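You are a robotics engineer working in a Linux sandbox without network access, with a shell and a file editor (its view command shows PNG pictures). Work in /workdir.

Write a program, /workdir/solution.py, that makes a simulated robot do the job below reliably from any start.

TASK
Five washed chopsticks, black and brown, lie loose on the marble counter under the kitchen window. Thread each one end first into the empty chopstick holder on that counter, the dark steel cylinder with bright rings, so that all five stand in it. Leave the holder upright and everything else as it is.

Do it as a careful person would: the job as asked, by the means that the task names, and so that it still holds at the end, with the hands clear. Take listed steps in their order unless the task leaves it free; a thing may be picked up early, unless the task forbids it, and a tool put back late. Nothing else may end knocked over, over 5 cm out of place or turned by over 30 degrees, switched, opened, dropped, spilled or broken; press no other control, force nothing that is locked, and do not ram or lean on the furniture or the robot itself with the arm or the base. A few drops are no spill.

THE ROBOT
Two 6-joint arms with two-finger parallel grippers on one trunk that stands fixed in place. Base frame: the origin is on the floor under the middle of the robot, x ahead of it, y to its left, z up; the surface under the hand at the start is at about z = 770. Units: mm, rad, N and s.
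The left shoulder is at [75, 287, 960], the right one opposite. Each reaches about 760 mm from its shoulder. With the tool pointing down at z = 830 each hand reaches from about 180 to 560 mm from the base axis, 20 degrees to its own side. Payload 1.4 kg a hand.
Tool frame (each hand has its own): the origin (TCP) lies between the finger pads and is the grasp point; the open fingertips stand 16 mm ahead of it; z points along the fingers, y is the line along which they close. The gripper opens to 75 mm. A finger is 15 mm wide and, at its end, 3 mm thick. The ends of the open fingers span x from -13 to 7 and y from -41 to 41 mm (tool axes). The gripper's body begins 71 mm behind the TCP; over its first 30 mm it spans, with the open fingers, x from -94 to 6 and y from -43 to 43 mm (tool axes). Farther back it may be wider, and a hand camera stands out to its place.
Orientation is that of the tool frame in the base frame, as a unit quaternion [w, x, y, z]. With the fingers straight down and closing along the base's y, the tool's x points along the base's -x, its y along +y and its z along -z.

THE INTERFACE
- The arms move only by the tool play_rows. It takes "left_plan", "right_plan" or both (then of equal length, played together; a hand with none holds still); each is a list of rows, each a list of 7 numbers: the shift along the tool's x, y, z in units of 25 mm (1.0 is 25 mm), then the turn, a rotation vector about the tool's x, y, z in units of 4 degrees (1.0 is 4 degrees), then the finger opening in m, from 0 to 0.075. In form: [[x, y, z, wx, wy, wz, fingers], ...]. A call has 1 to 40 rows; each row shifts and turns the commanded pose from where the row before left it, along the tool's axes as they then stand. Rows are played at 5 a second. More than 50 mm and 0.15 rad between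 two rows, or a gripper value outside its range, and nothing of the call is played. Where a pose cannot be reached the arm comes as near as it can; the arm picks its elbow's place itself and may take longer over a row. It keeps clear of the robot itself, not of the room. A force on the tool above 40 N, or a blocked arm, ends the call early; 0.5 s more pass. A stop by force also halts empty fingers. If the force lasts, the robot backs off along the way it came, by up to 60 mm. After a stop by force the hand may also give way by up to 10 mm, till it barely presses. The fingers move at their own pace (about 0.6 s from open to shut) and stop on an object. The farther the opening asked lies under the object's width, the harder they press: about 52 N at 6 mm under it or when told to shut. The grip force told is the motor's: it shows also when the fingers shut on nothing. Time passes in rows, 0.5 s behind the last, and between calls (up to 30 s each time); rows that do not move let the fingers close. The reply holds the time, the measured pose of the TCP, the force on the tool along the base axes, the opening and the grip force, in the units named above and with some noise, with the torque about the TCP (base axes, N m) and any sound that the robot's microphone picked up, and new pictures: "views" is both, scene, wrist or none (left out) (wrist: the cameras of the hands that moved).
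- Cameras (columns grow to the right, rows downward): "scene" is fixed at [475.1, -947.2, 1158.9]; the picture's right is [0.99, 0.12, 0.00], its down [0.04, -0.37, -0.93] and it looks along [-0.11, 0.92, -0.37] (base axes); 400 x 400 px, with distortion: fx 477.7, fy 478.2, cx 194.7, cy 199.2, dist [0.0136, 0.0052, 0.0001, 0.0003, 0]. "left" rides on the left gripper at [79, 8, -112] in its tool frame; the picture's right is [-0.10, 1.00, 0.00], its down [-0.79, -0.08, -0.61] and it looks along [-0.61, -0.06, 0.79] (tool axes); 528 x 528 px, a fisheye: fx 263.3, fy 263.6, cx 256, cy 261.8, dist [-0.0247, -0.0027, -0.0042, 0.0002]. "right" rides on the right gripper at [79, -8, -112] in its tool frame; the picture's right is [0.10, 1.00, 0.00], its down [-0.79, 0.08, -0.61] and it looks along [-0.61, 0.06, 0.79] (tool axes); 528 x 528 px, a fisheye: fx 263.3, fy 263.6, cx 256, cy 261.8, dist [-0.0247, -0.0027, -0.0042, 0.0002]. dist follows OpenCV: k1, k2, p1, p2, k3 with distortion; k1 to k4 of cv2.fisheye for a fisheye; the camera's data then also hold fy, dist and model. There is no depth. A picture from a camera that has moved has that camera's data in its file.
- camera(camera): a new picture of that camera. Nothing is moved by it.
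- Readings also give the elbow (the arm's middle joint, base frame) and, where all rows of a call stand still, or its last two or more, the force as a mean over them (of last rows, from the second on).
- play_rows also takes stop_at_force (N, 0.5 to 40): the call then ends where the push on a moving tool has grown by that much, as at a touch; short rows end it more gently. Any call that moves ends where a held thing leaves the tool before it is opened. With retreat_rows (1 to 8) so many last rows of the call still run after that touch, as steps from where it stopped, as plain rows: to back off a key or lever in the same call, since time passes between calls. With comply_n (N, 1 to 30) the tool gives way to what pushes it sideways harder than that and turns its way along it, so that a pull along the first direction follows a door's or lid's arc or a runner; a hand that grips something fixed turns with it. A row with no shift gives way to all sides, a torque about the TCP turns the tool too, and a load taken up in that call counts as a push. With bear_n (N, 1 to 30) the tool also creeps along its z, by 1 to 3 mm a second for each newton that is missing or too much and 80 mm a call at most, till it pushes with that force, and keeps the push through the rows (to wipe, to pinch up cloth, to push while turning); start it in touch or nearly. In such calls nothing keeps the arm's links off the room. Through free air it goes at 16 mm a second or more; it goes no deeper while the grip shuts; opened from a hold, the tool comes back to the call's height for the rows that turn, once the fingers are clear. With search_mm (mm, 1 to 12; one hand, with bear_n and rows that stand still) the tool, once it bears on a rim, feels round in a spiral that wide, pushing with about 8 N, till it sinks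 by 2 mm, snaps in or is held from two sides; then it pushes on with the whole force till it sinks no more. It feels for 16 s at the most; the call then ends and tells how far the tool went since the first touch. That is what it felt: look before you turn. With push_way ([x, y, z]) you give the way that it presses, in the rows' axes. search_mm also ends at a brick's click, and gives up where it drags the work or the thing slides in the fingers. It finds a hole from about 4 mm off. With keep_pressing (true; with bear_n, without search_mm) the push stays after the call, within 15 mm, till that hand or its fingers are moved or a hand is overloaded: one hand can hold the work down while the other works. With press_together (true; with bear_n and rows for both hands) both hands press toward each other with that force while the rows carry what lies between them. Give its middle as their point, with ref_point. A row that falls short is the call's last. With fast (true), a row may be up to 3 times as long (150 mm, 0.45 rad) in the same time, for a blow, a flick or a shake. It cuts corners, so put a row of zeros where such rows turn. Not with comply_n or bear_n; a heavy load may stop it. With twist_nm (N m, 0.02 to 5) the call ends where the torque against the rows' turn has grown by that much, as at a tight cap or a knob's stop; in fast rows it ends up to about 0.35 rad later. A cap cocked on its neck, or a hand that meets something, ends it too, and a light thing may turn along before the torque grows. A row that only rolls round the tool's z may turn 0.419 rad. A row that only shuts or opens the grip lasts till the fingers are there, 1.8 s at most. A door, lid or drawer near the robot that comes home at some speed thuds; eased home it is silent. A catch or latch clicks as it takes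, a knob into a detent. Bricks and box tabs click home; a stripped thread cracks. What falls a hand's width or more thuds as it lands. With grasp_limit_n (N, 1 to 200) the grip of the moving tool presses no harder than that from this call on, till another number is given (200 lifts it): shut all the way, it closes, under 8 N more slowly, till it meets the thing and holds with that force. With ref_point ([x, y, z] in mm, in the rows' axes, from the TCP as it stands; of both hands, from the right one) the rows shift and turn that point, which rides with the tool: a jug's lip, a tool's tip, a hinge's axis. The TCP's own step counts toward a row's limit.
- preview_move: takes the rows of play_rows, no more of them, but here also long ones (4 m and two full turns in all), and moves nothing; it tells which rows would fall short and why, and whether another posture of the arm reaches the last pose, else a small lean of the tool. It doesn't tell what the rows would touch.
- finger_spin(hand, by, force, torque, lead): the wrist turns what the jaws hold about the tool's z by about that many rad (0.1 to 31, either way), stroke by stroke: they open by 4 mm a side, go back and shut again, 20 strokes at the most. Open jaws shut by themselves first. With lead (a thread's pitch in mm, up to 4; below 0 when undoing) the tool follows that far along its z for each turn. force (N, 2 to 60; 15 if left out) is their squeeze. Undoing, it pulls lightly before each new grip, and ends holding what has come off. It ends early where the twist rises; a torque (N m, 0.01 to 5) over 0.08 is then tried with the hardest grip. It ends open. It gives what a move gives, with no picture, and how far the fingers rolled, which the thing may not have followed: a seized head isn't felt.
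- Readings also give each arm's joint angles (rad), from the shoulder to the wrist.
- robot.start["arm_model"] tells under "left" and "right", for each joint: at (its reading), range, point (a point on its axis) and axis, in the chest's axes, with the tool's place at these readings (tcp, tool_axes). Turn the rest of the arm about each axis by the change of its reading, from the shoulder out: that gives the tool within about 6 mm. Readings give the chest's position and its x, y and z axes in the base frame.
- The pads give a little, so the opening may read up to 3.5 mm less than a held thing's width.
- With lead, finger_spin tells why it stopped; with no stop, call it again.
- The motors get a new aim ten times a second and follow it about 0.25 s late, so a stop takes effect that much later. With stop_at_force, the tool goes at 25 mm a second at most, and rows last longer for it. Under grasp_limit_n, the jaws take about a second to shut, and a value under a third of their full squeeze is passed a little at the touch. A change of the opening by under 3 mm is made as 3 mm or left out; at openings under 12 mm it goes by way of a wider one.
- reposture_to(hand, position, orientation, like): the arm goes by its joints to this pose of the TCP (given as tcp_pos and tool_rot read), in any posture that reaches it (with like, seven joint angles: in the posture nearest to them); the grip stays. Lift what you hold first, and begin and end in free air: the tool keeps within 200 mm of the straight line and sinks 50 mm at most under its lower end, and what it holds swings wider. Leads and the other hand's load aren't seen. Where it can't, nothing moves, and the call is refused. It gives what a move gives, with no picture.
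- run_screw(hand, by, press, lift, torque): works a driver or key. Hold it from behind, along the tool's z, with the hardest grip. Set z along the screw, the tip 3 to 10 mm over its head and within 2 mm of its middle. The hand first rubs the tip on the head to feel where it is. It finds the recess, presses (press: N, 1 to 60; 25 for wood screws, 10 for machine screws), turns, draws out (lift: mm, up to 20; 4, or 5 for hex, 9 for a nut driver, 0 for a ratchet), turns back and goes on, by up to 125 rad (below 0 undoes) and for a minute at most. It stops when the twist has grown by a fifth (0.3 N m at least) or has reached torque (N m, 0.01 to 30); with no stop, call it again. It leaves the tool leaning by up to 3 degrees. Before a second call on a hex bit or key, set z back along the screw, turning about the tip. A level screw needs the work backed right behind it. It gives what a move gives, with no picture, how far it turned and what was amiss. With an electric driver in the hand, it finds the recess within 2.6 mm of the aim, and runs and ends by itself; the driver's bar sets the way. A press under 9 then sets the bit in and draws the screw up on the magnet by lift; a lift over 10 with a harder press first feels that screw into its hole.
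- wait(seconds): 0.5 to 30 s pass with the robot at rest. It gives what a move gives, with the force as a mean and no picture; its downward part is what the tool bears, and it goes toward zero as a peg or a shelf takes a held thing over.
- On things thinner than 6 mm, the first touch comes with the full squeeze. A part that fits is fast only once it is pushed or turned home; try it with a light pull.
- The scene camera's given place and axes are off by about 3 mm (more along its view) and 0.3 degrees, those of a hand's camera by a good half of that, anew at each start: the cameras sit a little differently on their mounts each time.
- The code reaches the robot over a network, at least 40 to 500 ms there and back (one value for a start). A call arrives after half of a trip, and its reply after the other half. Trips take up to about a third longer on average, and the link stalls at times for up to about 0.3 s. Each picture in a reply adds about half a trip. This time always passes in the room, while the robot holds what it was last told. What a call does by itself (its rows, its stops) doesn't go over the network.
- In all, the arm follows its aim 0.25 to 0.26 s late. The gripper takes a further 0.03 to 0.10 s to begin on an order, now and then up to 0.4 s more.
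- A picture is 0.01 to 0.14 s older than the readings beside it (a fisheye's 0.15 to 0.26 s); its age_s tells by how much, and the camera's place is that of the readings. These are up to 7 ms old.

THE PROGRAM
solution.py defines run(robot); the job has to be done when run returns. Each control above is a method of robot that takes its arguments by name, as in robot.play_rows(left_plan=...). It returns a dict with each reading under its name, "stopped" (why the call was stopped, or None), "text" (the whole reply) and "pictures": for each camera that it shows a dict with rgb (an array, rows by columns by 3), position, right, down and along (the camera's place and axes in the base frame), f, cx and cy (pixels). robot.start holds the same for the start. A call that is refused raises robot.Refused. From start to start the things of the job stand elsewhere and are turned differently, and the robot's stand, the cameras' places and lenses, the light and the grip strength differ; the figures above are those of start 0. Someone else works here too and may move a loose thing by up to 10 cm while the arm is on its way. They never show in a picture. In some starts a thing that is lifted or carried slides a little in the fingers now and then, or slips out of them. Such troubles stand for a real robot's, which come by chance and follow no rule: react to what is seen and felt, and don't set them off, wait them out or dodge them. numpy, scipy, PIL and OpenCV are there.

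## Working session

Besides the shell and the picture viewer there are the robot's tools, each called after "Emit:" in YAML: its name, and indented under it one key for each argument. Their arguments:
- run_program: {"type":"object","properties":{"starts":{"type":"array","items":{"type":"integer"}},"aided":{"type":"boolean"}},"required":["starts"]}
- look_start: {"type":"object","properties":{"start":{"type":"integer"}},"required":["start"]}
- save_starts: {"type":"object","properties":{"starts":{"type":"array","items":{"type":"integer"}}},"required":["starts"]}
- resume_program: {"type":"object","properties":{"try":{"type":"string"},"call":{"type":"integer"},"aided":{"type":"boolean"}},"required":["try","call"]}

Start 0 reads:
clock: 0.0
left_tcp_pos: [259.6, 82.6, 1018.1]
left_tool_rot: [0.0, 0.001, 1.0, -0.003]
left_force: [0.3, 0.2, -0.4]
left_moment: [-0.03, 0.01, -0.02]
left_gripper_width: 75.0
left_gripper_force: 0.1
left_joint angles: [0.726, 0.215, 0.0, 1.435, 1.487, 1.566, 0.724]
left_elbow: [116.9, 248.9, 1218.0]
right_tcp_pos: [298.5, -148.3, 964.8]
right_tool_rot: [0.0, -0.001, 1.0, 0.003]
right_force: [-0.2, -0.3, 0.2]
right_moment: [0.05, 0.02, 0.03]
right_gripper_width: 75.0
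right_gripper_force: 0.1
right_joint angles: [0.49, 0.183, 0.0, 1.684, 1.271, 1.564, 0.489]
right_elbow: [119.9, -268.0, 1219.8]
chest position: [-0.0, -0.2, 960.1]
chest axes: [[1.0, 0.0, 0.0], [0.0, 1.0, 0.0], [0.0, 0.0, 1.0]]
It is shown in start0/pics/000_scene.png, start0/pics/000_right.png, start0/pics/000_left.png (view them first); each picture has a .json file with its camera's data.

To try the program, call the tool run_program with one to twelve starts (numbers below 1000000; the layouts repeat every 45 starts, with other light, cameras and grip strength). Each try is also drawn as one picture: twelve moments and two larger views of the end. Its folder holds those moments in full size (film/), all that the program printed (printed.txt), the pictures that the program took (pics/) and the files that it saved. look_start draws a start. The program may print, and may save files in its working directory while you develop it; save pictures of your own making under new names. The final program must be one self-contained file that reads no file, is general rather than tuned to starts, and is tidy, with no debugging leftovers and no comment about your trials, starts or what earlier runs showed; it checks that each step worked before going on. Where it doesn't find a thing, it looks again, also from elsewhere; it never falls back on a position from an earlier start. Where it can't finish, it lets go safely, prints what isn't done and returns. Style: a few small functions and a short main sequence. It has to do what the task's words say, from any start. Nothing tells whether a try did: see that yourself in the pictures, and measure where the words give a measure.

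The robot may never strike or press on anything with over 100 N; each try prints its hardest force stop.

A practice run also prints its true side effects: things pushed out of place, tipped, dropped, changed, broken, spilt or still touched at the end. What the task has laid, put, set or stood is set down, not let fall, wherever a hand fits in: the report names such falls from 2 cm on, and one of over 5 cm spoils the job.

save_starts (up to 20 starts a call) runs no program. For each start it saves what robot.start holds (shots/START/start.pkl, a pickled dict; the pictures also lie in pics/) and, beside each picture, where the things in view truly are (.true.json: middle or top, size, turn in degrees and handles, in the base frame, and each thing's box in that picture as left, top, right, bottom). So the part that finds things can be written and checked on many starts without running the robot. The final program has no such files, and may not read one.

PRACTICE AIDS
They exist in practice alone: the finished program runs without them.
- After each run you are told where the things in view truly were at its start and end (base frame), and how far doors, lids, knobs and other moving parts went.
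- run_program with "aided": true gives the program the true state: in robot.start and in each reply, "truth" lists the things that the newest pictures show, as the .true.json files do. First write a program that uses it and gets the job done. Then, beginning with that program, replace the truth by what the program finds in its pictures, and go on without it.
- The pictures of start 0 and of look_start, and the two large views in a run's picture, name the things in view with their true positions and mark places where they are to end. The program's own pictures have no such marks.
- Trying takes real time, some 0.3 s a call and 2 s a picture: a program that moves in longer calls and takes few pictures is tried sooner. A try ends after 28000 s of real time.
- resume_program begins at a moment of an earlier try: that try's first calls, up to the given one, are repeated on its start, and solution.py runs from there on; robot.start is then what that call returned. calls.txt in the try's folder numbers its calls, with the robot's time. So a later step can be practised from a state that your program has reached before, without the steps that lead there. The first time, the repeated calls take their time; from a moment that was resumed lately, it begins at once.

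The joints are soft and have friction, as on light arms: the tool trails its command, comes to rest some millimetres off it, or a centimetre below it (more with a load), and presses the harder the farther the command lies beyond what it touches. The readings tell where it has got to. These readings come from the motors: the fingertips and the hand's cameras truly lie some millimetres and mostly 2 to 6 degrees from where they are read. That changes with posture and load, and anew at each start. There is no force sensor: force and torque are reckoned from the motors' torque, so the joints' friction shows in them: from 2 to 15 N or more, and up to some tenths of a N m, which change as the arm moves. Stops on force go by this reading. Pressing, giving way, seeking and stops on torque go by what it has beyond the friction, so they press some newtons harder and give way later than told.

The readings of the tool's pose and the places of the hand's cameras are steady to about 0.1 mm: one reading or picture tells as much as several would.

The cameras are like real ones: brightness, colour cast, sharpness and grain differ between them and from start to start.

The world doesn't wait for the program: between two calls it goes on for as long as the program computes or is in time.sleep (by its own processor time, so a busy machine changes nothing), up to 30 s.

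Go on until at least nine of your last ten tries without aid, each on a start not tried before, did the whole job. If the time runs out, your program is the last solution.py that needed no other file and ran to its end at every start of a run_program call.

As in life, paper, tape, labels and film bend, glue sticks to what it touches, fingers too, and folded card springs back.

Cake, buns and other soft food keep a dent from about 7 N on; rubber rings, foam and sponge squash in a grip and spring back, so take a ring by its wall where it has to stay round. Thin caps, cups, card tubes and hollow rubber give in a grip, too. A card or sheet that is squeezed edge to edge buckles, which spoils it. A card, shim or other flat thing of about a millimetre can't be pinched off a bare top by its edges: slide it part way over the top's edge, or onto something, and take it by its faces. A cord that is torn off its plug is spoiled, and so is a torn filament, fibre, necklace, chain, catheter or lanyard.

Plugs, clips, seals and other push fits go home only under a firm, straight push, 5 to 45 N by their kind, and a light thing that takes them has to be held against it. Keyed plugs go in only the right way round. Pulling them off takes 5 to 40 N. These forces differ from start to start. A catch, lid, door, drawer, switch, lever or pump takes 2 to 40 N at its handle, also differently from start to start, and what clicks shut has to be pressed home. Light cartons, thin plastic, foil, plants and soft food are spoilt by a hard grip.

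```bash
cd /workdir; ls -laR . | head -50; cat start0/pics/*.json; nproc; free -g; python3 -V; python3 -c "import cv2, scipy, numpy; print(cv2.__version__, scipy.__version__, numpy.__version__)"
```

```text
.:
total 16
drwxr-xr-x  4 agent agent 4096 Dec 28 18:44 .
drwxr-xr-x 22 root  root  4096 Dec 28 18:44 ..
drwxr-xr-x  2 agent agent 4096 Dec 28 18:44 pics
drwxr-xr-x  3 agent agent 4096 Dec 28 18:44 start0

./pics:
total 8
drwxr-xr-x 2 agent agent 4096 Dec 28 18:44 .
drwxr-xr-x 4 agent agent 4096 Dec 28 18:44 ..

./start0:
total 12
drwxr-xr-x 3 agent agent 4096 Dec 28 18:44 .
drwxr-xr-x 4 agent agent 4096 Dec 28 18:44 ..
drwxr-xr-x 2 agent agent 4096 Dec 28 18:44 pics

./start0/pics:
total 968
drwxr-xr-x 2 agent agent   4096 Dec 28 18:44 .
drwxr-xr-x 3 agent agent   4096 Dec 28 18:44 ..
-rw-r--r-- 1 agent agent    272 Jan  1  1970 000_left.json
-rw-r--r-- 1 agent agent 354463 Jan  1  1970 000_left.png
-rw-r--r-- 1 agent agent    275 Jan  1  1970 000_right.json
-rw-r--r-- 1 agent agent 367692 Jan  1  1970 000_right.png
-rw-r--r-- 1 agent agent    271 Jan  1  1970 000_scene.json
-rw-r--r-- 1 agent agent 241866 Jan  1  1970 000_scene.png
{"position": [180.5, 91.3, 1130.8], "right": [0.0995, 0.995, -0.0065], "down": [0.7861, -0.0747, 0.6136], "along": [0.61, -0.0663, -0.7896], "f": 263.3, "cx": 256.0, "cy": 261.8, "fy": 263.6, "dist": [-0.0247, -0.0027, -0.0042, 0.0002], "model": "fisheye", "age_s": 0.222}{"position": [219.7, -156.6, 1077.0], "right": [-0.0985, 0.9951, 0.0072], "down": [0.7867, 0.0735, 0.6129], "along": [0.6093, 0.0661, -0.7902], "f": 263.3, "cx": 256.0, "cy": 261.8, "fy": 263.6, "dist": [-0.0247, -0.0027, -0.0042, 0.0002], "model": "fisheye", "age_s": 0.222}{"position": [475.1, -947.2, 1158.9], "right": [0.993, 0.1182, 0.0], "down": [0.0439, -0.3684, -0.9286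], "along": [-0.1098, 0.9221, -0.371], "f": 477.7, "cx": 194.7, "cy": 199.2, "fy": 478.2, "dist": [0.0136, 0.0052, 0.0001, 0.0003, 0], "model": "radial", "age_s": 0.027}2
               total        used        free      shared  buff/cache   available
Mem:               3           0           3           0           0           3
Swap:              0           0           0
Python 3.13.15
4.12.0 1.16.1 2.3.5
```

View /workdir/start0/pics/000_scene.png

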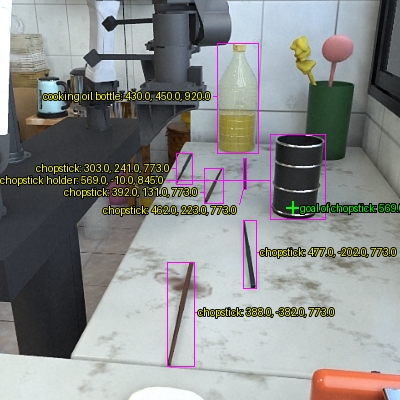

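View /workdir/start0/pics/000_right.png

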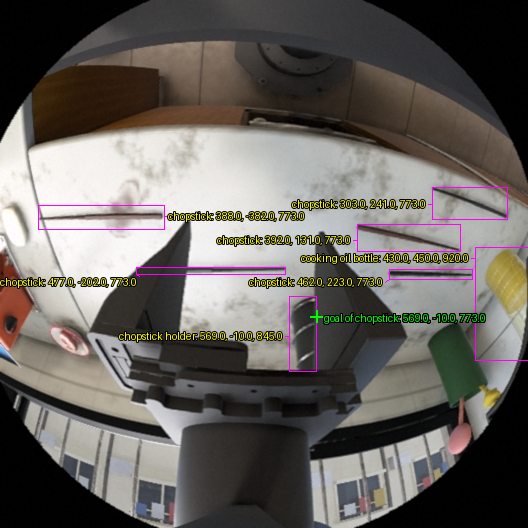

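View /workdir/start0/pics/000_left.png

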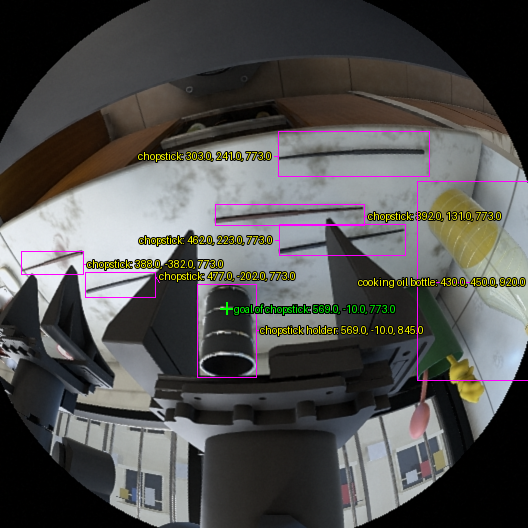

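Emit:
save_starts:
  starts: [0,1,2,3,4,5,6,7,8,9,10,11,12,13,14,15,16,17,18,19]

```text
shots/0: start.pkl, pics/000_scene.true.json, pics/000_right.true.json, pics/000_left.true.json
shots/1: start.pkl, pics/000_scene.true.json, pics/000_right.true.json, pics/000_left.true.json
shots/2: start.pkl, pics/000_scene.true.json, pics/000_right.true.json, pics/000_left.true.json
shots/3: start.pkl, pics/000_scene.true.json, pics/000_right.true.json, pics/000_left.true.json
shots/4: start.pkl, pics/000_scene.true.json, pics/000_right.true.json, pics/000_left.true.json
shots/5: start.pkl, pics/000_scene.true.json, pics/000_right.true.json, pics/000_left.true.json
shots/6: start.pkl, pics/000_scene.true.json, pics/000_right.true.json, pics/000_left.true.json
shots/7: start.pkl, pics/000_scene.true.json, pics/000_right.true.json, pics/000_left.true.json
shots/8: start.pkl, pics/000_scene.true.json, pics/000_right.true.json, pics/000_left.true.json
shots/9: start.pkl, pics/000_scene.true.json, pics/000_right.true.json, pics/000_left.true.json
shots/10: start.pkl, pics/000_scene.true.json, pics/000_right.true.json, pics/000_left.true.json
shots/11: start.pkl, pics/000_scene.true.json, pics/000_right.true.json, pics/000_left.true.json
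shots/12: start.pkl, pics/000_scene.true.json, pics/000_right.true.json, pics/000_left.true.json
shots/13: start.pkl, pics/000_scene.true.json, pics/000_right.true.json, pics/000_left.true.json
shots/14: start.pkl, pics/000_scene.true.json, pics/000_right.true.json, pics/000_left.true.json
shots/15: start.pkl, pics/000_scene.true.json, pics/000_right.true.json, pics/000_left.true.json
shots/16: start.pkl, pics/000_scene.true.json, pics/000_right.true.json, pics/000_left.true.json
shots/17: start.pkl, pics/000_scene.true.json, pics/000_right.true.json, pics/000_left.true.json
shots/18: start.pkl, pics/000_scene.true.json, pics/000_right.true.json, pics/000_left.true.json
shots/19: start.pkl, pics/000_scene.true.json, pics/000_right.true.json, pics/000_left.true.json
```

```bash
cd /workdir; ls shots/0 shots/0/pics; cat shots/0/pics/000_scene.true.json; echo; python3 -c "
import pickle,numpy as np
d=pickle.load(open('shots/0/start.pkl','rb'))
for k,v in d.items():
    if k=='pictures':
        for c,p in v.items():
            print(c,{a:(b.shape if a=='rgb' else b) for a,b in p.items()})
    else: print(k,repr(v))
"
```

```text
shots/0:
pics
start.pkl

shots/0/pics:
000_left.json
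000_left.png
000_left.true.json
000_right.json
000_right.png
000_right.true.json
000_scene.json
000_scene.png
000_scene.true.json
{"time_s": 0.0, "things": [{"name": "chopstick", "centre": [303.0, 241.0, 773.0], "size": [240.0, 6.0, 7.0], "yaw": 89.0, "tilt": 0, "foot_top_z": [770.0, 777.0], "box": [176, 153, 192, 184]}, {"name": "chopstick holder", "top": [569.0, -10.0, 773.0], "size": [60.0, 60.0], "yaw": 0.0}, {"name": "chopstick", "centre": [392.0, 131.0, 773.0], "size": [240.0, 6.0, 7.0], "yaw": -95.0, "tilt": 0, "foot_top_z": [770.0, 777.0], "box": [204, 168, 223, 203]}, {"name": "chopstick", "centre": [462.0, 223.0, 773.0], "size": [240.0, 6.0, 7.0], "yaw": -89.0, "tilt": 0, "foot_top_z": [770.0, 777.0], "box": [243, 158, 246, 189]}, {"name": "chopstick", "centre": [388.0, -382.0, 773.0], "size": [240.0, 6.0, 7.0], "yaw": 91.0, "tilt": 0, "foot_top_z": [770.0, 777.0], "box": [167, 262, 194, 366]}, {"name": "chopstick", "centre": [477.0, -202.0, 773.0], "size": [240.0, 6.0, 7.0], "yaw": -85.0, "tilt": 0, "foot_top_z": [770.0, 777.0], "box": [243, 220, 256, 288]}, {"name": "chopstick holder", "centre": [569.0, -10.0, 845.0], "size": [92.0, 88.0, 150.0], "yaw": 0.0, "tilt": 0, "foot_top_z": [770.0, 920.0], "box": [270, 134, 325, 219]}, {"name": "cooking oil bottle", "centre": [430.0, 450.0, 920.0], "size": [112.0, 112.0, 300.0], "yaw": -59.0, "tilt": 0, "foot_top_z": [770.0, 1070.0], "box": [217, 43, 258, 153]}]}
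stopped None
text 'clock: 0.0\nleft_tcp_pos: [259.6, 82.6, 1018.1]\nleft_tool_rot: [0.0, 0.001, 1.0, -0.003]\nleft_force: [0.3, 0.2, -0.4]\nleft_moment: [-0.03, 0.01, -0.02]\nleft_gripper_width: 75.0\nleft_gripper_force: 0.1\nleft_joint angles: [0.726, 0.215, 0.0, 1.435, 1.487, 1.566, 0.724]\nleft_elbow: [116.9, 248.9, 1218.0]\nright_tcp_pos: [298.5, -148.3, 964.8]\nright_tool_rot: [0.0, -0.001, 1.0, 0.003]\nright_force: [-0.2, -0.3, 0.2]\nright_moment: [0.05, 0.02, 0.03]\nright_gripper_width: 75.0\nright_gripper_force: 0.1\nright_joint angles: [0.49, 0.183, 0.0, 1.684, 1.271, 1.564, 0.489]\nright_elbow: [119.9, -268.0, 1219.8]\nchest position: [-0.0, -0.2, 960.1]\nchest axes: [[1.0, 0.0, 0.0], [0.0, 1.0, 0.0], [0.0, 0.0, 1.0]]'
clock 0.0
left_tcp_pos [259.6, 82.6, 1018.1]
left_tool_rot [0.0, 0.001, 1.0, -0.003]
left_force [0.3, 0.2, -0.4]
left_moment [-0.03, 0.01, -0.02]
left_gripper_width 75.0
left_gripper_force 0.1
left_joint angles [0.726, 0.215, 0.0, 1.435, 1.487, 1.566, 0.724]
left_elbow [116.9, 248.9, 1218.0]
right_tcp_pos [298.5, -148.3, 964.8]
right_tool_rot [0.0, -0.001, 1.0, 0.003]
right_force [-0.2, -0.3, 0.2]
right_moment [0.05, 0.02, 0.03]
right_gripper_width 75.0
right_gripper_force 0.1
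right_joint angles [0.49, 0.183, 0.0, 1.684, 1.271, 1.564, 0.489]
right_elbow [119.9, -268.0, 1219.8]
chest position [-0.0, -0.2, 960.1]
chest axes [[1.0, 0.0, 0.0], [0.0, 1.0, 0.0], [0.0, 0.0, 1.0]]
scene {'position': array([ 475.1, -947.2, 1158.9]), 'right': array([0.993 , 0.1182, 0.    ]), 'down': array([ 0.0439, -0.3684, -0.9286]), 'along': array([-0.1098,  0.9221, -0.371 ]), 'f': 477.7, 'cx': 194.7, 'cy': 199.2, 'fy': 478.2, 'dist': array([0.0136, 0.0052, 0.0001, 0.0003, 0.    ]), 'model': 'radial', 'age_s': 0.027, 'rgb': (400, 400, 3)}
right {'position': array([ 219.7, -156.6, 1077. ]), 'right': array([-0.0985,  0.9951,  0.0072]), 'down': array([0.7867, 0.0735, 0.6129]), 'along': array([ 0.6093,  0.0661, -0.7902]), 'f': 263.3, 'cx': 256.0, 'cy': 261.8, 'fy': 263.6, 'dist': array([-0.0247, -0.0027, -0.0042,  0.0002]), 'model': 'fisheye', 'age_s': 0.222, 'rgb': (528, 528, 3)}
left {'position': array([ 180.5,   91.3, 1130.8]), 'right': array([ 0.0995,  0.995 , -0.0065]), 'down': array([ 0.7861, -0.0747,  0.6136]), 'along': array([ 0.61  , -0.0663, -0.7896]), 'f': 263.3, 'cx': 256.0, 'cy': 261.8, 'fy': 263.6, 'dist': array([-0.0247, -0.0027, -0.0042,  0.0002]), 'model': 'fisheye', 'age_s': 0.222, 'rgb': (528, 528, 3)}
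arm_model {'left': {'at': [0.72606, 0.21537, 0.0, 1.43501, 1.48667, 1.56608, 0.72466], 'range': [[-2.58309, 3.01942], [-1.53589, 2.05949], [0.0, 0.0], [0.03491, 3.05433], [-1.53589, 1.53589], [0.03491, 3.10669], [-2.05949, 2.05949]], 'point': [[60.0, 300.0, -40.9], [74.9, 286.7, 0.0], [74.9, 286.7, 0.0], [117.1, 249.2, 257.9], [303.3, 83.9, 298.2], [333.1, 57.5, 224.4], [303.6, 83.5, 188.9]], 'axis': [[0.0, 0.0, -1.0], [0.664, 0.7478, 0.0], [0.0, 0.0, 0.0], [0.664, 0.7478, 0.0], [0.664, 0.7478, 0.0], [0.7478, -0.664, 0.0045], [-0.0003, 0.0065, 1.0]], 'slides': [False, False, False, False, False, False, False], 'tcp': [259.6, 82.7, 57.9], 'tool_axes': [[-1.0, 0.0015, -0.0003], [0.0015, 1.0, -0.0065], [0.0003, -0.0065, -1.0]]}, 'right': {'at': [0.48991, 0.18361, 0.0, 1.68459, 1.27043, 1.56416, 0.48834], 'range': [[-2.58309, 3.01942], [-1.53589, 2.05949], [0.0, 0.0], [0.03491, 3.05433], [-1.53589, 1.53589], [0.03491, 3.10669], [-2.05949, 2.05949]], 'point': [[60.0, -300.0, -40.9], [77.6, -290.6, 0.0], [77.6, -290.6, 0.0], [120.2, -267.9, 259.6], [342.4, -149.4, 245.1], [377.4, -130.7, 171.2], [342.6, -149.0, 135.8]], 'axis': [[0.0, 0.0, 1.0], [-0.4706, 0.8824, 0.0], [0.0, 0.0, 0.0], [-0.4706, 0.8824, 0.0], [-0.4706, 0.8824, 0.0], [-0.8824, -0.4706, -0.0029], [-0.0006, 0.0072, -1.0]], 'slides': [False, False, False, False, False, False, False], 'tcp': [298.5, -148.2, 4.8], 'tool_axes': [[-1.0, -0.0017, 0.0006], [-0.0017, 1.0, 0.0072], [-0.0006, 0.0072, -1.0]]}}
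```

Emit:
save_starts:
  starts: [20,21,22,23,24,25,26,27,28,29]

```text
shots/20: start.pkl, pics/000_scene.true.json, pics/000_right.true.json, pics/000_left.true.json
shots/21: start.pkl, pics/000_scene.true.json, pics/000_right.true.json, pics/000_left.true.json
shots/22: start.pkl, pics/000_scene.true.json, pics/000_right.true.json, pics/000_left.true.json
shots/23: start.pkl, pics/000_scene.true.json, pics/000_right.true.json, pics/000_left.true.json
shots/24: start.pkl, pics/000_scene.true.json, pics/000_right.true.json, pics/000_left.true.json
shots/25: start.pkl, pics/000_scene.true.json, pics/000_right.true.json, pics/000_left.true.json
shots/26: start.pkl, pics/000_scene.true.json, pics/000_right.true.json, pics/000_left.true.json
shots/27: start.pkl, pics/000_scene.true.json, pics/000_right.true.json, pics/000_left.true.json
shots/28: start.pkl, pics/000_scene.true.json, pics/000_right.true.json, pics/000_left.true.json
shots/29: start.pkl, pics/000_scene.true.json, pics/000_right.true.json, pics/000_left.true.json
```

```bash
cd /workdir; cat > /tmp/lay.py <<'E'
import json,pickle,glob,numpy as np
for s in range(30):
    d=pickle.load(open(f'shots/{s}/start.pkl','rb'))
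    seen={}
    for c in ['scene','left','right']:
        for t in json.load(open(f'shots/{s}/pics/000_{c}.true.json'))['things']:
            if 'centre' in t: seen[(t['name'],tuple(t['centre']))]=t
    print(s,'L',d['left_tcp_pos'],'R',d['right_tcp_pos'],'cam',d['pictures']['scene']['position'],d['pictures']['scene']['along'],d['pictures']['scene']['f'], d['chest position'])
    print('   ',' | '.join(f"{k[0][:11] if k[0]!='chopstick' else 'c'} {[int(x) for x in k[1]]} y{int(t['yaw'])} {[int(x) for x in t['size']] if k[0]!='chopstick' or t['size']!=[240,6,7] else ''}" for k,t in sorted(seen.items())))
E
python3 /tmp/lay.py
```

```text
0 L [259.6, 82.6, 1018.1] R [298.5, -148.3, 964.8] cam [ 475.1 -947.2 1158.9] [-0.1098  0.9221 -0.371 ] 477.7 [-0.0, -0.2, 960.1]
    c [303, 241, 773] y89  | c [388, -382, 773] y91  | c [392, 131, 773] y-95  | c [462, 223, 773] y-89  | c [477, -202, 773] y-85  | chopstick h [569, -10, 845] y0 [92, 88, 150] | cooking oil [430, 450, 920] y-59 [112, 112, 300]
1 L [260.0, 79.2, 1020.1] R [311.6, -119.1, 964.9] cam [  68.4  741.  1175.5] [ 0.4425 -0.8237 -0.3546] 502.2 [0.0, 0.2, 960.0]
    c [320, 145, 773] y-80  | c [411, 214, 773] y-85  | c [477, -283, 773] y89  | c [510, -260, 773] y-90  | c [540, 153, 773] y-34  | chopstick h [640, 0, 845] y0 [92, 88, 150] | dough slab [400, -480, 781] y0 [85, 60, 22]
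2 L [278.7, 185.5, 1016.2] R [264.5, -68.3, 964.6] cam [ 580.6 -780.6 1263.7] [-0.1075  0.8715 -0.4785] 474.9 [-0.0, 0.1, 960.0]
    c [385, 272, 773] y5  | c [490, -241, 773] y-122  | c [559, 284, 773] y96  | c [591, -170, 773] y-90  | c [591, 290, 773] y90  | cooking oil [430, 550, 920] y-59 [112, 112, 300]
3 L [324.6, 223.4, 988.3] R [262.8, -68.8, 964.5] cam [  42.2  865.7 1088. ] [ 0.417  -0.8806 -0.2249] 545.2 [0.0, 0.1, 959.8]
    bottle brus [655, 521, 931] y-1 [50, 50, 345] | c [316, 219, 773] y72  | c [383, -271, 773] y-70  | c [410, 258, 773] y79  | c [501, -100, 773] y-17  | c [534, 276, 773] y102  | chopstick h [588, 90, 845] y0 [92, 88, 150] | cooking oil [430, 550, 920] y-59 [112, 112, 300] | plastic lad [673, 487, 939] y-1 [75, 30, 364]
4 L [268.4, 54.2, 965.2] R [284.3, -172.6, 1029.9] cam [   1.9 -927.6 1226.7] [ 0.3528  0.845  -0.4018] 446.0 [-0.1, 0.0, 959.9]
    c [303, 52, 773] y-98  | c [355, -450, 773] y3  | c [451, 112, 773] y82  | c [510, -314, 773] y-90  | c [610, 171, 773] y-21  | chopstick h [640, -54, 845] y0 [92, 88, 150] | cooking oil [430, 450, 920] y-59 [112, 112, 300] | rice bowl [400, 122, 544] y0 [114, 108, 56]
5 L [309.5, 246.8, 964.3] R [265.2, -75.7, 1019.4] cam [ 220.9 -821.1 1125.6] [ 0.2491  0.9266 -0.2817] 463.5 [-0.1, -0.0, 960.1]
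    bottle brus [655, 521, 931] y-1 [50, 50, 345] | c [399, 295, 773] y-135  | c [550, -200, 773] y-90  | c [550, 290, 773] y90  | c [610, -170, 773] y-90  | c [690, 294, 773] y-25  | cooking oil [430, 550, 920] y-59 [112, 112, 300] | plastic lad [673, 487, 939] y-1 [75, 30, 364]
6 L [307.0, 129.8, 965.2] R [350.1, -181.5, 964.9] cam [-9.0000e-01 -8.1440e+02  1.1597e+03] [ 0.5314  0.7837 -0.3215] 545.2 [-0.0, -0.1, 959.9]
    bottle brus [655, 421, 931] y-1 [50, 50, 345] | c [396, 107, 773] y87  | c [454, -319, 773] y-87  | c [466, 156, 773] y87  | c [510, -301, 773] y-90  | c [601, 148, 773] y22  | chopstick h [640, -41, 845] y0 [92, 88, 150] | cooking oil [430, 450, 920] y-59 [112, 112, 300] | dough slab [400, -580, 781] y0 [85, 60, 22] | plastic lad [673, 387, 939] y-1 [75, 30, 364] | rice bowl [400, 122, 530] y0 [114, 108, 56] | rice bowl [400, 122, 544] y0 [114, 108, 56]
7 L [303.8, 138.2, 965.0] R [298.9, -149.9, 964.8] cam [  19.3  790.7 1148.6] [ 0.3683 -0.8768 -0.3093] 404.4 [-0.0, -0.0, 960.0]
    c [280, 166, 773] y-89  | c [320, -364, 773] y-98  | c [322, 162, 773] y-84  | c [460, -340, 773] y68  | c [510, 281, 773] y178  | chopstick h [544, 40, 845] y0 [92, 88, 150] | cooking oil [430, 500, 920] y-59 [112, 112, 300] | dough slab [400, -530, 781] y0 [85, 60, 22]
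8 L [342.5, 195.1, 965.0] R [266.4, -63.3, 965.2] cam [ 530.4 -886.1 1120.8] [-0.1382  0.9445 -0.298 ] 542.7 [-0.3, -0.0, 960.0]
    bottle brus [705, 471, 931] y-1 [50, 50, 345] | c [319, 240, 773] y90  | c [361, 164, 773] y92  | c [377, -268, 773] y94  | c [454, 360, 773] y-161  | c [547, -215, 773] y134  | chopstick h [569, 40, 845] y0 [92, 88, 150] | cooking oil [480, 500, 920] y-59 [112, 112, 300] | plastic lad [723, 437, 939] y-1 [75, 30, 364]
9 L [309.8, 126.6, 964.9] R [304.3, -134.1, 1014.4] cam [ 578.9 -941.3 1143.8] [-0.125   0.935  -0.3319] 522.6 [0.0, -0.1, 960.0]
    bottle brus [655, 421, 931] y-1 [50, 50, 345] | c [333, 264, 773] y44  | c [471, -332, 773] y-90  | c [500, 171, 773] y-107  | c [562, -270, 773] y-90  | c [588, 230, 773] y-101  | chopstick h [692, -10, 845] y0 [92, 88, 150] | cooking oil [430, 450, 920] y-59 [112, 112, 300] | plastic lad [673, 387, 939] y-1 [75, 30, 364]
10 L [325.8, 222.4, 965.0] R [320.5, -92.6, 965.5] cam [ -43.1  845.4 1142.7] [ 0.4739 -0.8168 -0.3289] 518.1 [-0.1, 0.1, 960.0]
    bottle brus [655, 471, 931] y-1 [50, 50, 345] | c [323, 369, 773] y95  | c [445, 148, 773] y-102  | c [452, -264, 773] y79  | c [510, -187, 773] y-90  | c [555, 276, 773] y83  | chopstick h [640, 73, 845] y0 [92, 88, 150] | cooking oil [430, 500, 920] y-59 [112, 112, 300] | plastic lad [673, 437, 939] y-1 [75, 30, 364] | utensil pot [685, 470, 870] y0 [120, 116, 200]
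11 L [303.9, 140.5, 965.0] R [310.5, -121.1, 965.4] cam [ -714.7 -1223.2  1532.1] [ 0.6013  0.7017 -0.3821] 545.2 [0.1, 0.1, 960.0]
    bottle brus [655, 471, 931] y-1 [50, 50, 345] | c [307, 200, 773] y-77  | c [348, -306, 773] y57  | c [382, 240, 773] y90  | c [503, -197, 773] y-120  | c [523, 288, 773] y141  | chopstick h [572, 40, 845] y0 [92, 88, 150] | cooking oil [430, 500, 920] y-59 [112, 112, 300] | dough slab [400, -530, 781] y0 [85, 60, 22] | plastic lad [673, 437, 939] y-1 [75, 30, 364]
12 L [316.8, 111.7, 986.3] R [292.1, -160.6, 1004.9] cam [ 478.9 -995.  1243.1] [-0.0136  0.8969 -0.442 ] 469.2 [-0.0, -0.1, 959.9]
    bottle brus [655, 421, 931] y-1 [50, 50, 345] | c [390, 289, 773] y-31  | c [486, -409, 773] y100  | c [508, 79, 773] y-160  | c [572, -270, 773] y-90  | c [660, 192, 773] y-12  | chopstick h [702, -10, 845] y0 [92, 88, 150] | cooking oil [430, 450, 920] y-59 [112, 112, 300] | plastic lad [673, 387, 939] y-1 [75, 30, 364]
13 L [319.5, 232.9, 996.7] R [267.3, -55.8, 965.3] cam [ 314.1 -862.7 1178.9] [ 0.061   0.9283 -0.3669] 515.5 [-0.0, 0.0, 960.1]
    bottle brus [655, 471, 931] y-1 [50, 50, 345] | c [332, 271, 773] y121  | c [414, -245, 773] y99  | c [455, 261, 773] y92  | c [474, -209, 773] y-82  | c [616, 246, 773] y-159  | chopstick h [640, 84, 845] y0 [92, 88, 150] | cooking oil [430, 500, 920] y-59 [112, 112, 300] | plastic lad [673, 437, 939] y-1 [75, 30, 364]
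14 L [307.9, 127.4, 965.0] R [265.5, -65.8, 964.9] cam [ -34.9  774.6 1136.1] [ 0.5669 -0.7608 -0.3159] 525.2 [0.1, -0.2, 960.0]
    c [321, 282, 773] y-91  | c [380, -310, 773] y-97  | c [441, 162, 773] y74  | c [547, 228, 773] y-106  | c [551, -212, 773] y89  | chopstick h [615, 40, 845] y0 [92, 88, 150] | cooking oil [480, 500, 920] y-59 [112, 112, 300]
15 L [327.0, 222.6, 964.6] R [259.5, -81.3, 999.1] cam [ 162.4 -689.4 1272. ] [ 0.3728  0.8061 -0.4596] 480.7 [-0.1, 0.0, 960.1]
    bottle brus [655, 521, 931] y-1 [50, 50, 345] | c [374, 220, 773] y-114  | c [478, -192, 773] y-163  | c [507, 227, 773] y-101  | c [610, -170, 773] y-90  | c [640, 181, 773] y-100  | cooking oil [430, 550, 920] y-59 [112, 112, 300] | plastic lad [673, 487, 939] y-1 [75, 30, 364]
16 L [350.8, 181.1, 966.1] R [314.1, -105.5, 964.5] cam [  624.7 -1169.7  1292.7] [-0.2025  0.9192 -0.3377] 545.2 [0.0, 0.2, 959.9]
    bottle brus [655, 471, 931] y-1 [50, 50, 345] | c [299, 141, 773] y-106  | c [383, -236, 773] y115  | c [416, 240, 773] y90  | c [502, -156, 773] y93  | c [530, 272, 773] y120  | chopstick h [606, 40, 845] y0 [92, 88, 150] | cooking oil [430, 500, 920] y-59 [112, 112, 300] | plastic lad [673, 437, 939] y-1 [75, 30, 364] | utensil pot [685, 470, 870] y0 [120, 116, 200]
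17 L [274.4, 452.0, 963.8] R [296.0, -155.9, 1021.8] cam [ 428.9 -940.1 1125.7] [ 0.008   0.9444 -0.3288] 493.1 [0.0, -0.1, 960.1]
    bottle brus [655, 471, 931] y-1 [50, 50, 345] | c [374, 258, 773] y16  | c [431, -367, 773] y115  | c [453, 76, 773] y75  | c [510, -297, 773] y-90  | c [640, 169, 773] y166  | chopstick h [640, -37, 845] y0 [92, 88, 150] | cooking oil [430, 500, 920] y-59 [112, 112, 300] | plastic lad [673, 437, 939] y-1 [75, 30, 364] | utensil pot [685, 470, 870] y0 [120, 116, 200]
18 L [309.8, 126.0, 965.2] R [310.4, -119.3, 988.7] cam [ 406.5 -807.8 1228.3] [ 0.0369  0.8929 -0.4487] 468.6 [-0.0, 0.1, 959.9]
    c [358, 242, 773] y-97  | c [496, -241, 773] y-87  | c [531, 240, 773] y90  | c [591, -220, 773] y-90  | c [608, 131, 773] y92  | chopstick h [721, 40, 845] y0 [92, 88, 150] | cooking oil [430, 500, 920] y-59 [112, 112, 300]
19 L [262.9, 68.9, 1008.7] R [290.5, -163.2, 1008.7] cam [ -61.1 -781.5 1269.7] [ 0.4611  0.7571 -0.4628] 392.4 [0.1, -0.0, 959.9]
    c [345, 172, 773] y-75  | c [422, -372, 773] y-107  | c [445, 93, 773] y-89  | c [510, -314, 773] y-90  | c [601, 104, 773] y-159  | chopstick h [640, -54, 845] y0 [92, 88, 150] | cooking oil [430, 450, 920] y-59 [112, 112, 300]
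20 L [305.0, 135.8, 964.8] R [303.7, -136.1, 965.2] cam [ 510.2 -916.7 1239.9] [-0.1091  0.905  -0.4112] 545.2 [-0.1, -0.1, 960.0]
    c [342, 111, 773] y-69  | c [414, -264, 773] y98  | c [450, 187, 773] y90  | c [499, -245, 773] y91  | c [589, 270, 773] y25  | chopstick h [640, -13, 845] y0 [92, 88, 150] | cooking oil [430, 500, 920] y-59 [112, 112, 300] | dough slab [400, -530, 781] y0 [85, 60, 22]
21 L [282.2, 178.0, 1010.8] R [307.4, -131.5, 965.2] cam [-258.1  525.4 1216.6] [ 0.7858 -0.5202 -0.3344] 472.8 [0.0, -0.1, 959.9]
    bottle brus [655, 471, 931] y-1 [50, 50, 345] | c [360, 252, 773] y151  | c [492, 209, 773] y-93  | c [503, -267, 773] y87  | c [583, -220, 773] y-90  | c [634, 253, 773] y-14  | cooking oil [430, 500, 920] y-59 [112, 112, 300] | dough slab [400, -530, 781] y0 [85, 60, 22] | plastic lad [673, 437, 939] y-1 [75, 30, 364]
22 L [259.2, 88.3, 1005.8] R [331.3, -214.9, 965.1] cam [  232.6 -1386.2  1350.7] [ 0.1335  0.9201 -0.3681] 545.2 [0.1, 0.0, 959.9]
    c [281, 146, 773] y-95  | c [433, -408, 773] y98  | c [448, 166, 773] y46  | c [510, -361, 773] y-90  | c [626, 152, 773] y-104  | chopstick h [640, -101, 845] y0 [92, 88, 150] | cooking oil [430, 450, 920] y-59 [112, 112, 300] | dough slab [400, -580, 781] y0 [85, 60, 22]
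23 L [318.5, 104.6, 965.5] R [302.9, -137.9, 964.8] cam [  41.5 -805.  1189. ] [ 0.449   0.805  -0.3878] 491.0 [-0.1, -0.1, 960.0]
    c [351, 183, 773] y-86  | c [427, 181, 773] y-92  | c [431, -371, 773] y-163  | c [532, 161, 773] y-56  | c [550, -206, 773] y-118  | chopstick h [643, -10, 845] y0 [92, 88, 150] | cooking oil [480, 450, 920] y-59 [112, 112, 300] | rice bowl [450, 122, 544] y0 [114, 108, 56]
24 L [303.3, 134.8, 964.5] R [346.6, -187.5, 964.7] cam [  111.4 -1161.   1427.7] [ 0.2682  0.8474 -0.4582] 545.2 [0.1, -0.1, 960.1]
    c [328, 302, 773] y-94  | c [393, 198, 773] y97  | c [417, -342, 773] y-76  | c [544, -298, 773] y-81  | c [569, 117, 773] y22  | chopstick h [627, -10, 845] y0 [92, 88, 150] | cooking oil [480, 450, 920] y-59 [112, 112, 300] | dough slab [450, -580, 781] y0 [85, 60, 22]
25 L [292.8, 158.1, 1026.0] R [312.8, -113.4, 965.0] cam [ 522.1 -902.1 1072.3] [-0.1371  0.9639 -0.2283] 545.2 [-0.0, 0.1, 960.2]
    c [346, 221, 773] y102  | c [389, -262, 773] y113  | c [396, 232, 773] y88  | c [514, -172, 773] y-86  | c [518, 318, 773] y-37  | chopstick h [607, 90, 845] y0 [92, 88, 150] | dough slab [450, -480, 781] y0 [85, 60, 22]
26 L [334.3, 207.3, 965.0] R [313.7, -110.4, 965.8] cam [ 696.6 -851.3 1219. ] [-0.1806  0.8822 -0.4349] 468.6 [0.0, -0.1, 959.9]
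    bottle brus [705, 471, 931] y-1 [50, 50, 345] | c [431, 297, 773] y-29  | c [558, -301, 773] y90  | c [570, 237, 773] y-98  | c [622, -220, 773] y-90  | c [630, 166, 773] y80  | cooking oil [480, 500, 920] y-59 [112, 112, 300] | plastic lad [723, 437, 939] y-1 [75, 30, 364]
27 L [320.2, 229.8, 964.6] R [310.9, -120.9, 1002.7] cam [ 136.2 -894.2 1247.3] [ 0.2335  0.8743 -0.4256] 511.6 [0.0, -0.0, 960.0]
    bottle brus [655, 471, 931] y-1 [50, 50, 345] | c [337, 261, 773] y90  | c [371, -301, 773] y-86  | c [443, 221, 773] y-93  | c [493, -143, 773] y103  | c [598, 275, 773] y81  | chopstick h [601, 40, 845] y0 [92, 88, 150] | cooking oil [430, 500, 920] y-59 [112, 112, 300] | plastic lad [673, 437, 939] y-1 [75, 30, 364]
28 L [221.1, 499.3, 1024.3] R [269.4, -50.4, 965.9] cam [ 345.5 -795.3 1185.3] [ 0.1193  0.9137 -0.3884] 493.8 [-0.0, -0.1, 960.1]
    bottle brus [705, 521, 931] y-1 [50, 50, 345] | c [367, 349, 773] y-54  | c [498, 327, 773] y108  | c [511, -216, 773] y93  | c [551, -158, 773] y-96  | c [626, 304, 773] y-87  | chopstick h [658, 90, 845] y0 [92, 88, 150] | cooking oil [480, 550, 920] y-59 [112, 112, 300]
29 L [306.6, 131.3, 999.1] R [339.6, -199.0, 965.0] cam [ 461.7 -890.6 1229.9] [-0.0501  0.8881 -0.4568] 459.4 [-0.1, -0.0, 960.0]
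    bottle brus [655, 471, 931] y-1 [50, 50, 345] | c [359, 177, 773] y82  | c [396, -342, 773] y-99  | c [451, 111, 773] y-92  | c [470, -160, 773] y-89  | c [515, 87, 773] y94  | chopstick h [640, 1, 845] y0 [92, 88, 150] | cooking oil [430, 500, 920] y-59 [112, 112, 300] | dough slab [400, -530, 781] y0 [85, 60, 22] | plastic lad [673, 437, 939] y-1 [75, 30, 364]
```

```bash
cd /workdir; mkdir -p dev/v; cat > dev/mont.py <<'E'
import pickle,sys,numpy as np,cv2
def mont(ims,n):
    h=max(i.shape[0] for i in ims);w=max(i.shape[1] for i in ims)
    rows=(len(ims)+n-1)//n
    M=np.zeros((rows*h,n*w,3),np.uint8)
    for k,i in enumerate(ims):
        M[k//n*h:k//n*h+i.shape[0],k%n*w:k%n*w+i.shape[1]]=i
    return M
if __name__=='__main__':
    cam=sys.argv[1];a,b=int(sys.argv[2]),int(sys.argv[3]);n=int(sys.argv[4])
    ims=[]
    for s in range(a,b):
        d=pickle.load(open(f'shots/{s}/start.pkl','rb'))
        i=d['pictures'][cam]['rgb'][...,::-1].copy()
        cv2.putText(i,str(s),(5,20),0,0.7,(0,0,255),2)
        ims.append(i)
    cv2.imwrite(f'dev/v/m_{cam}_{a}.png',mont(ims,n))
E
python3 dev/mont.py scene 0 12 4; python3 dev/mont.py scene 12 24 4; python3 dev/mont.py left 0 6 3;  python3 dev/mont.py right 0 6 3
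```

```text
(no output)
```

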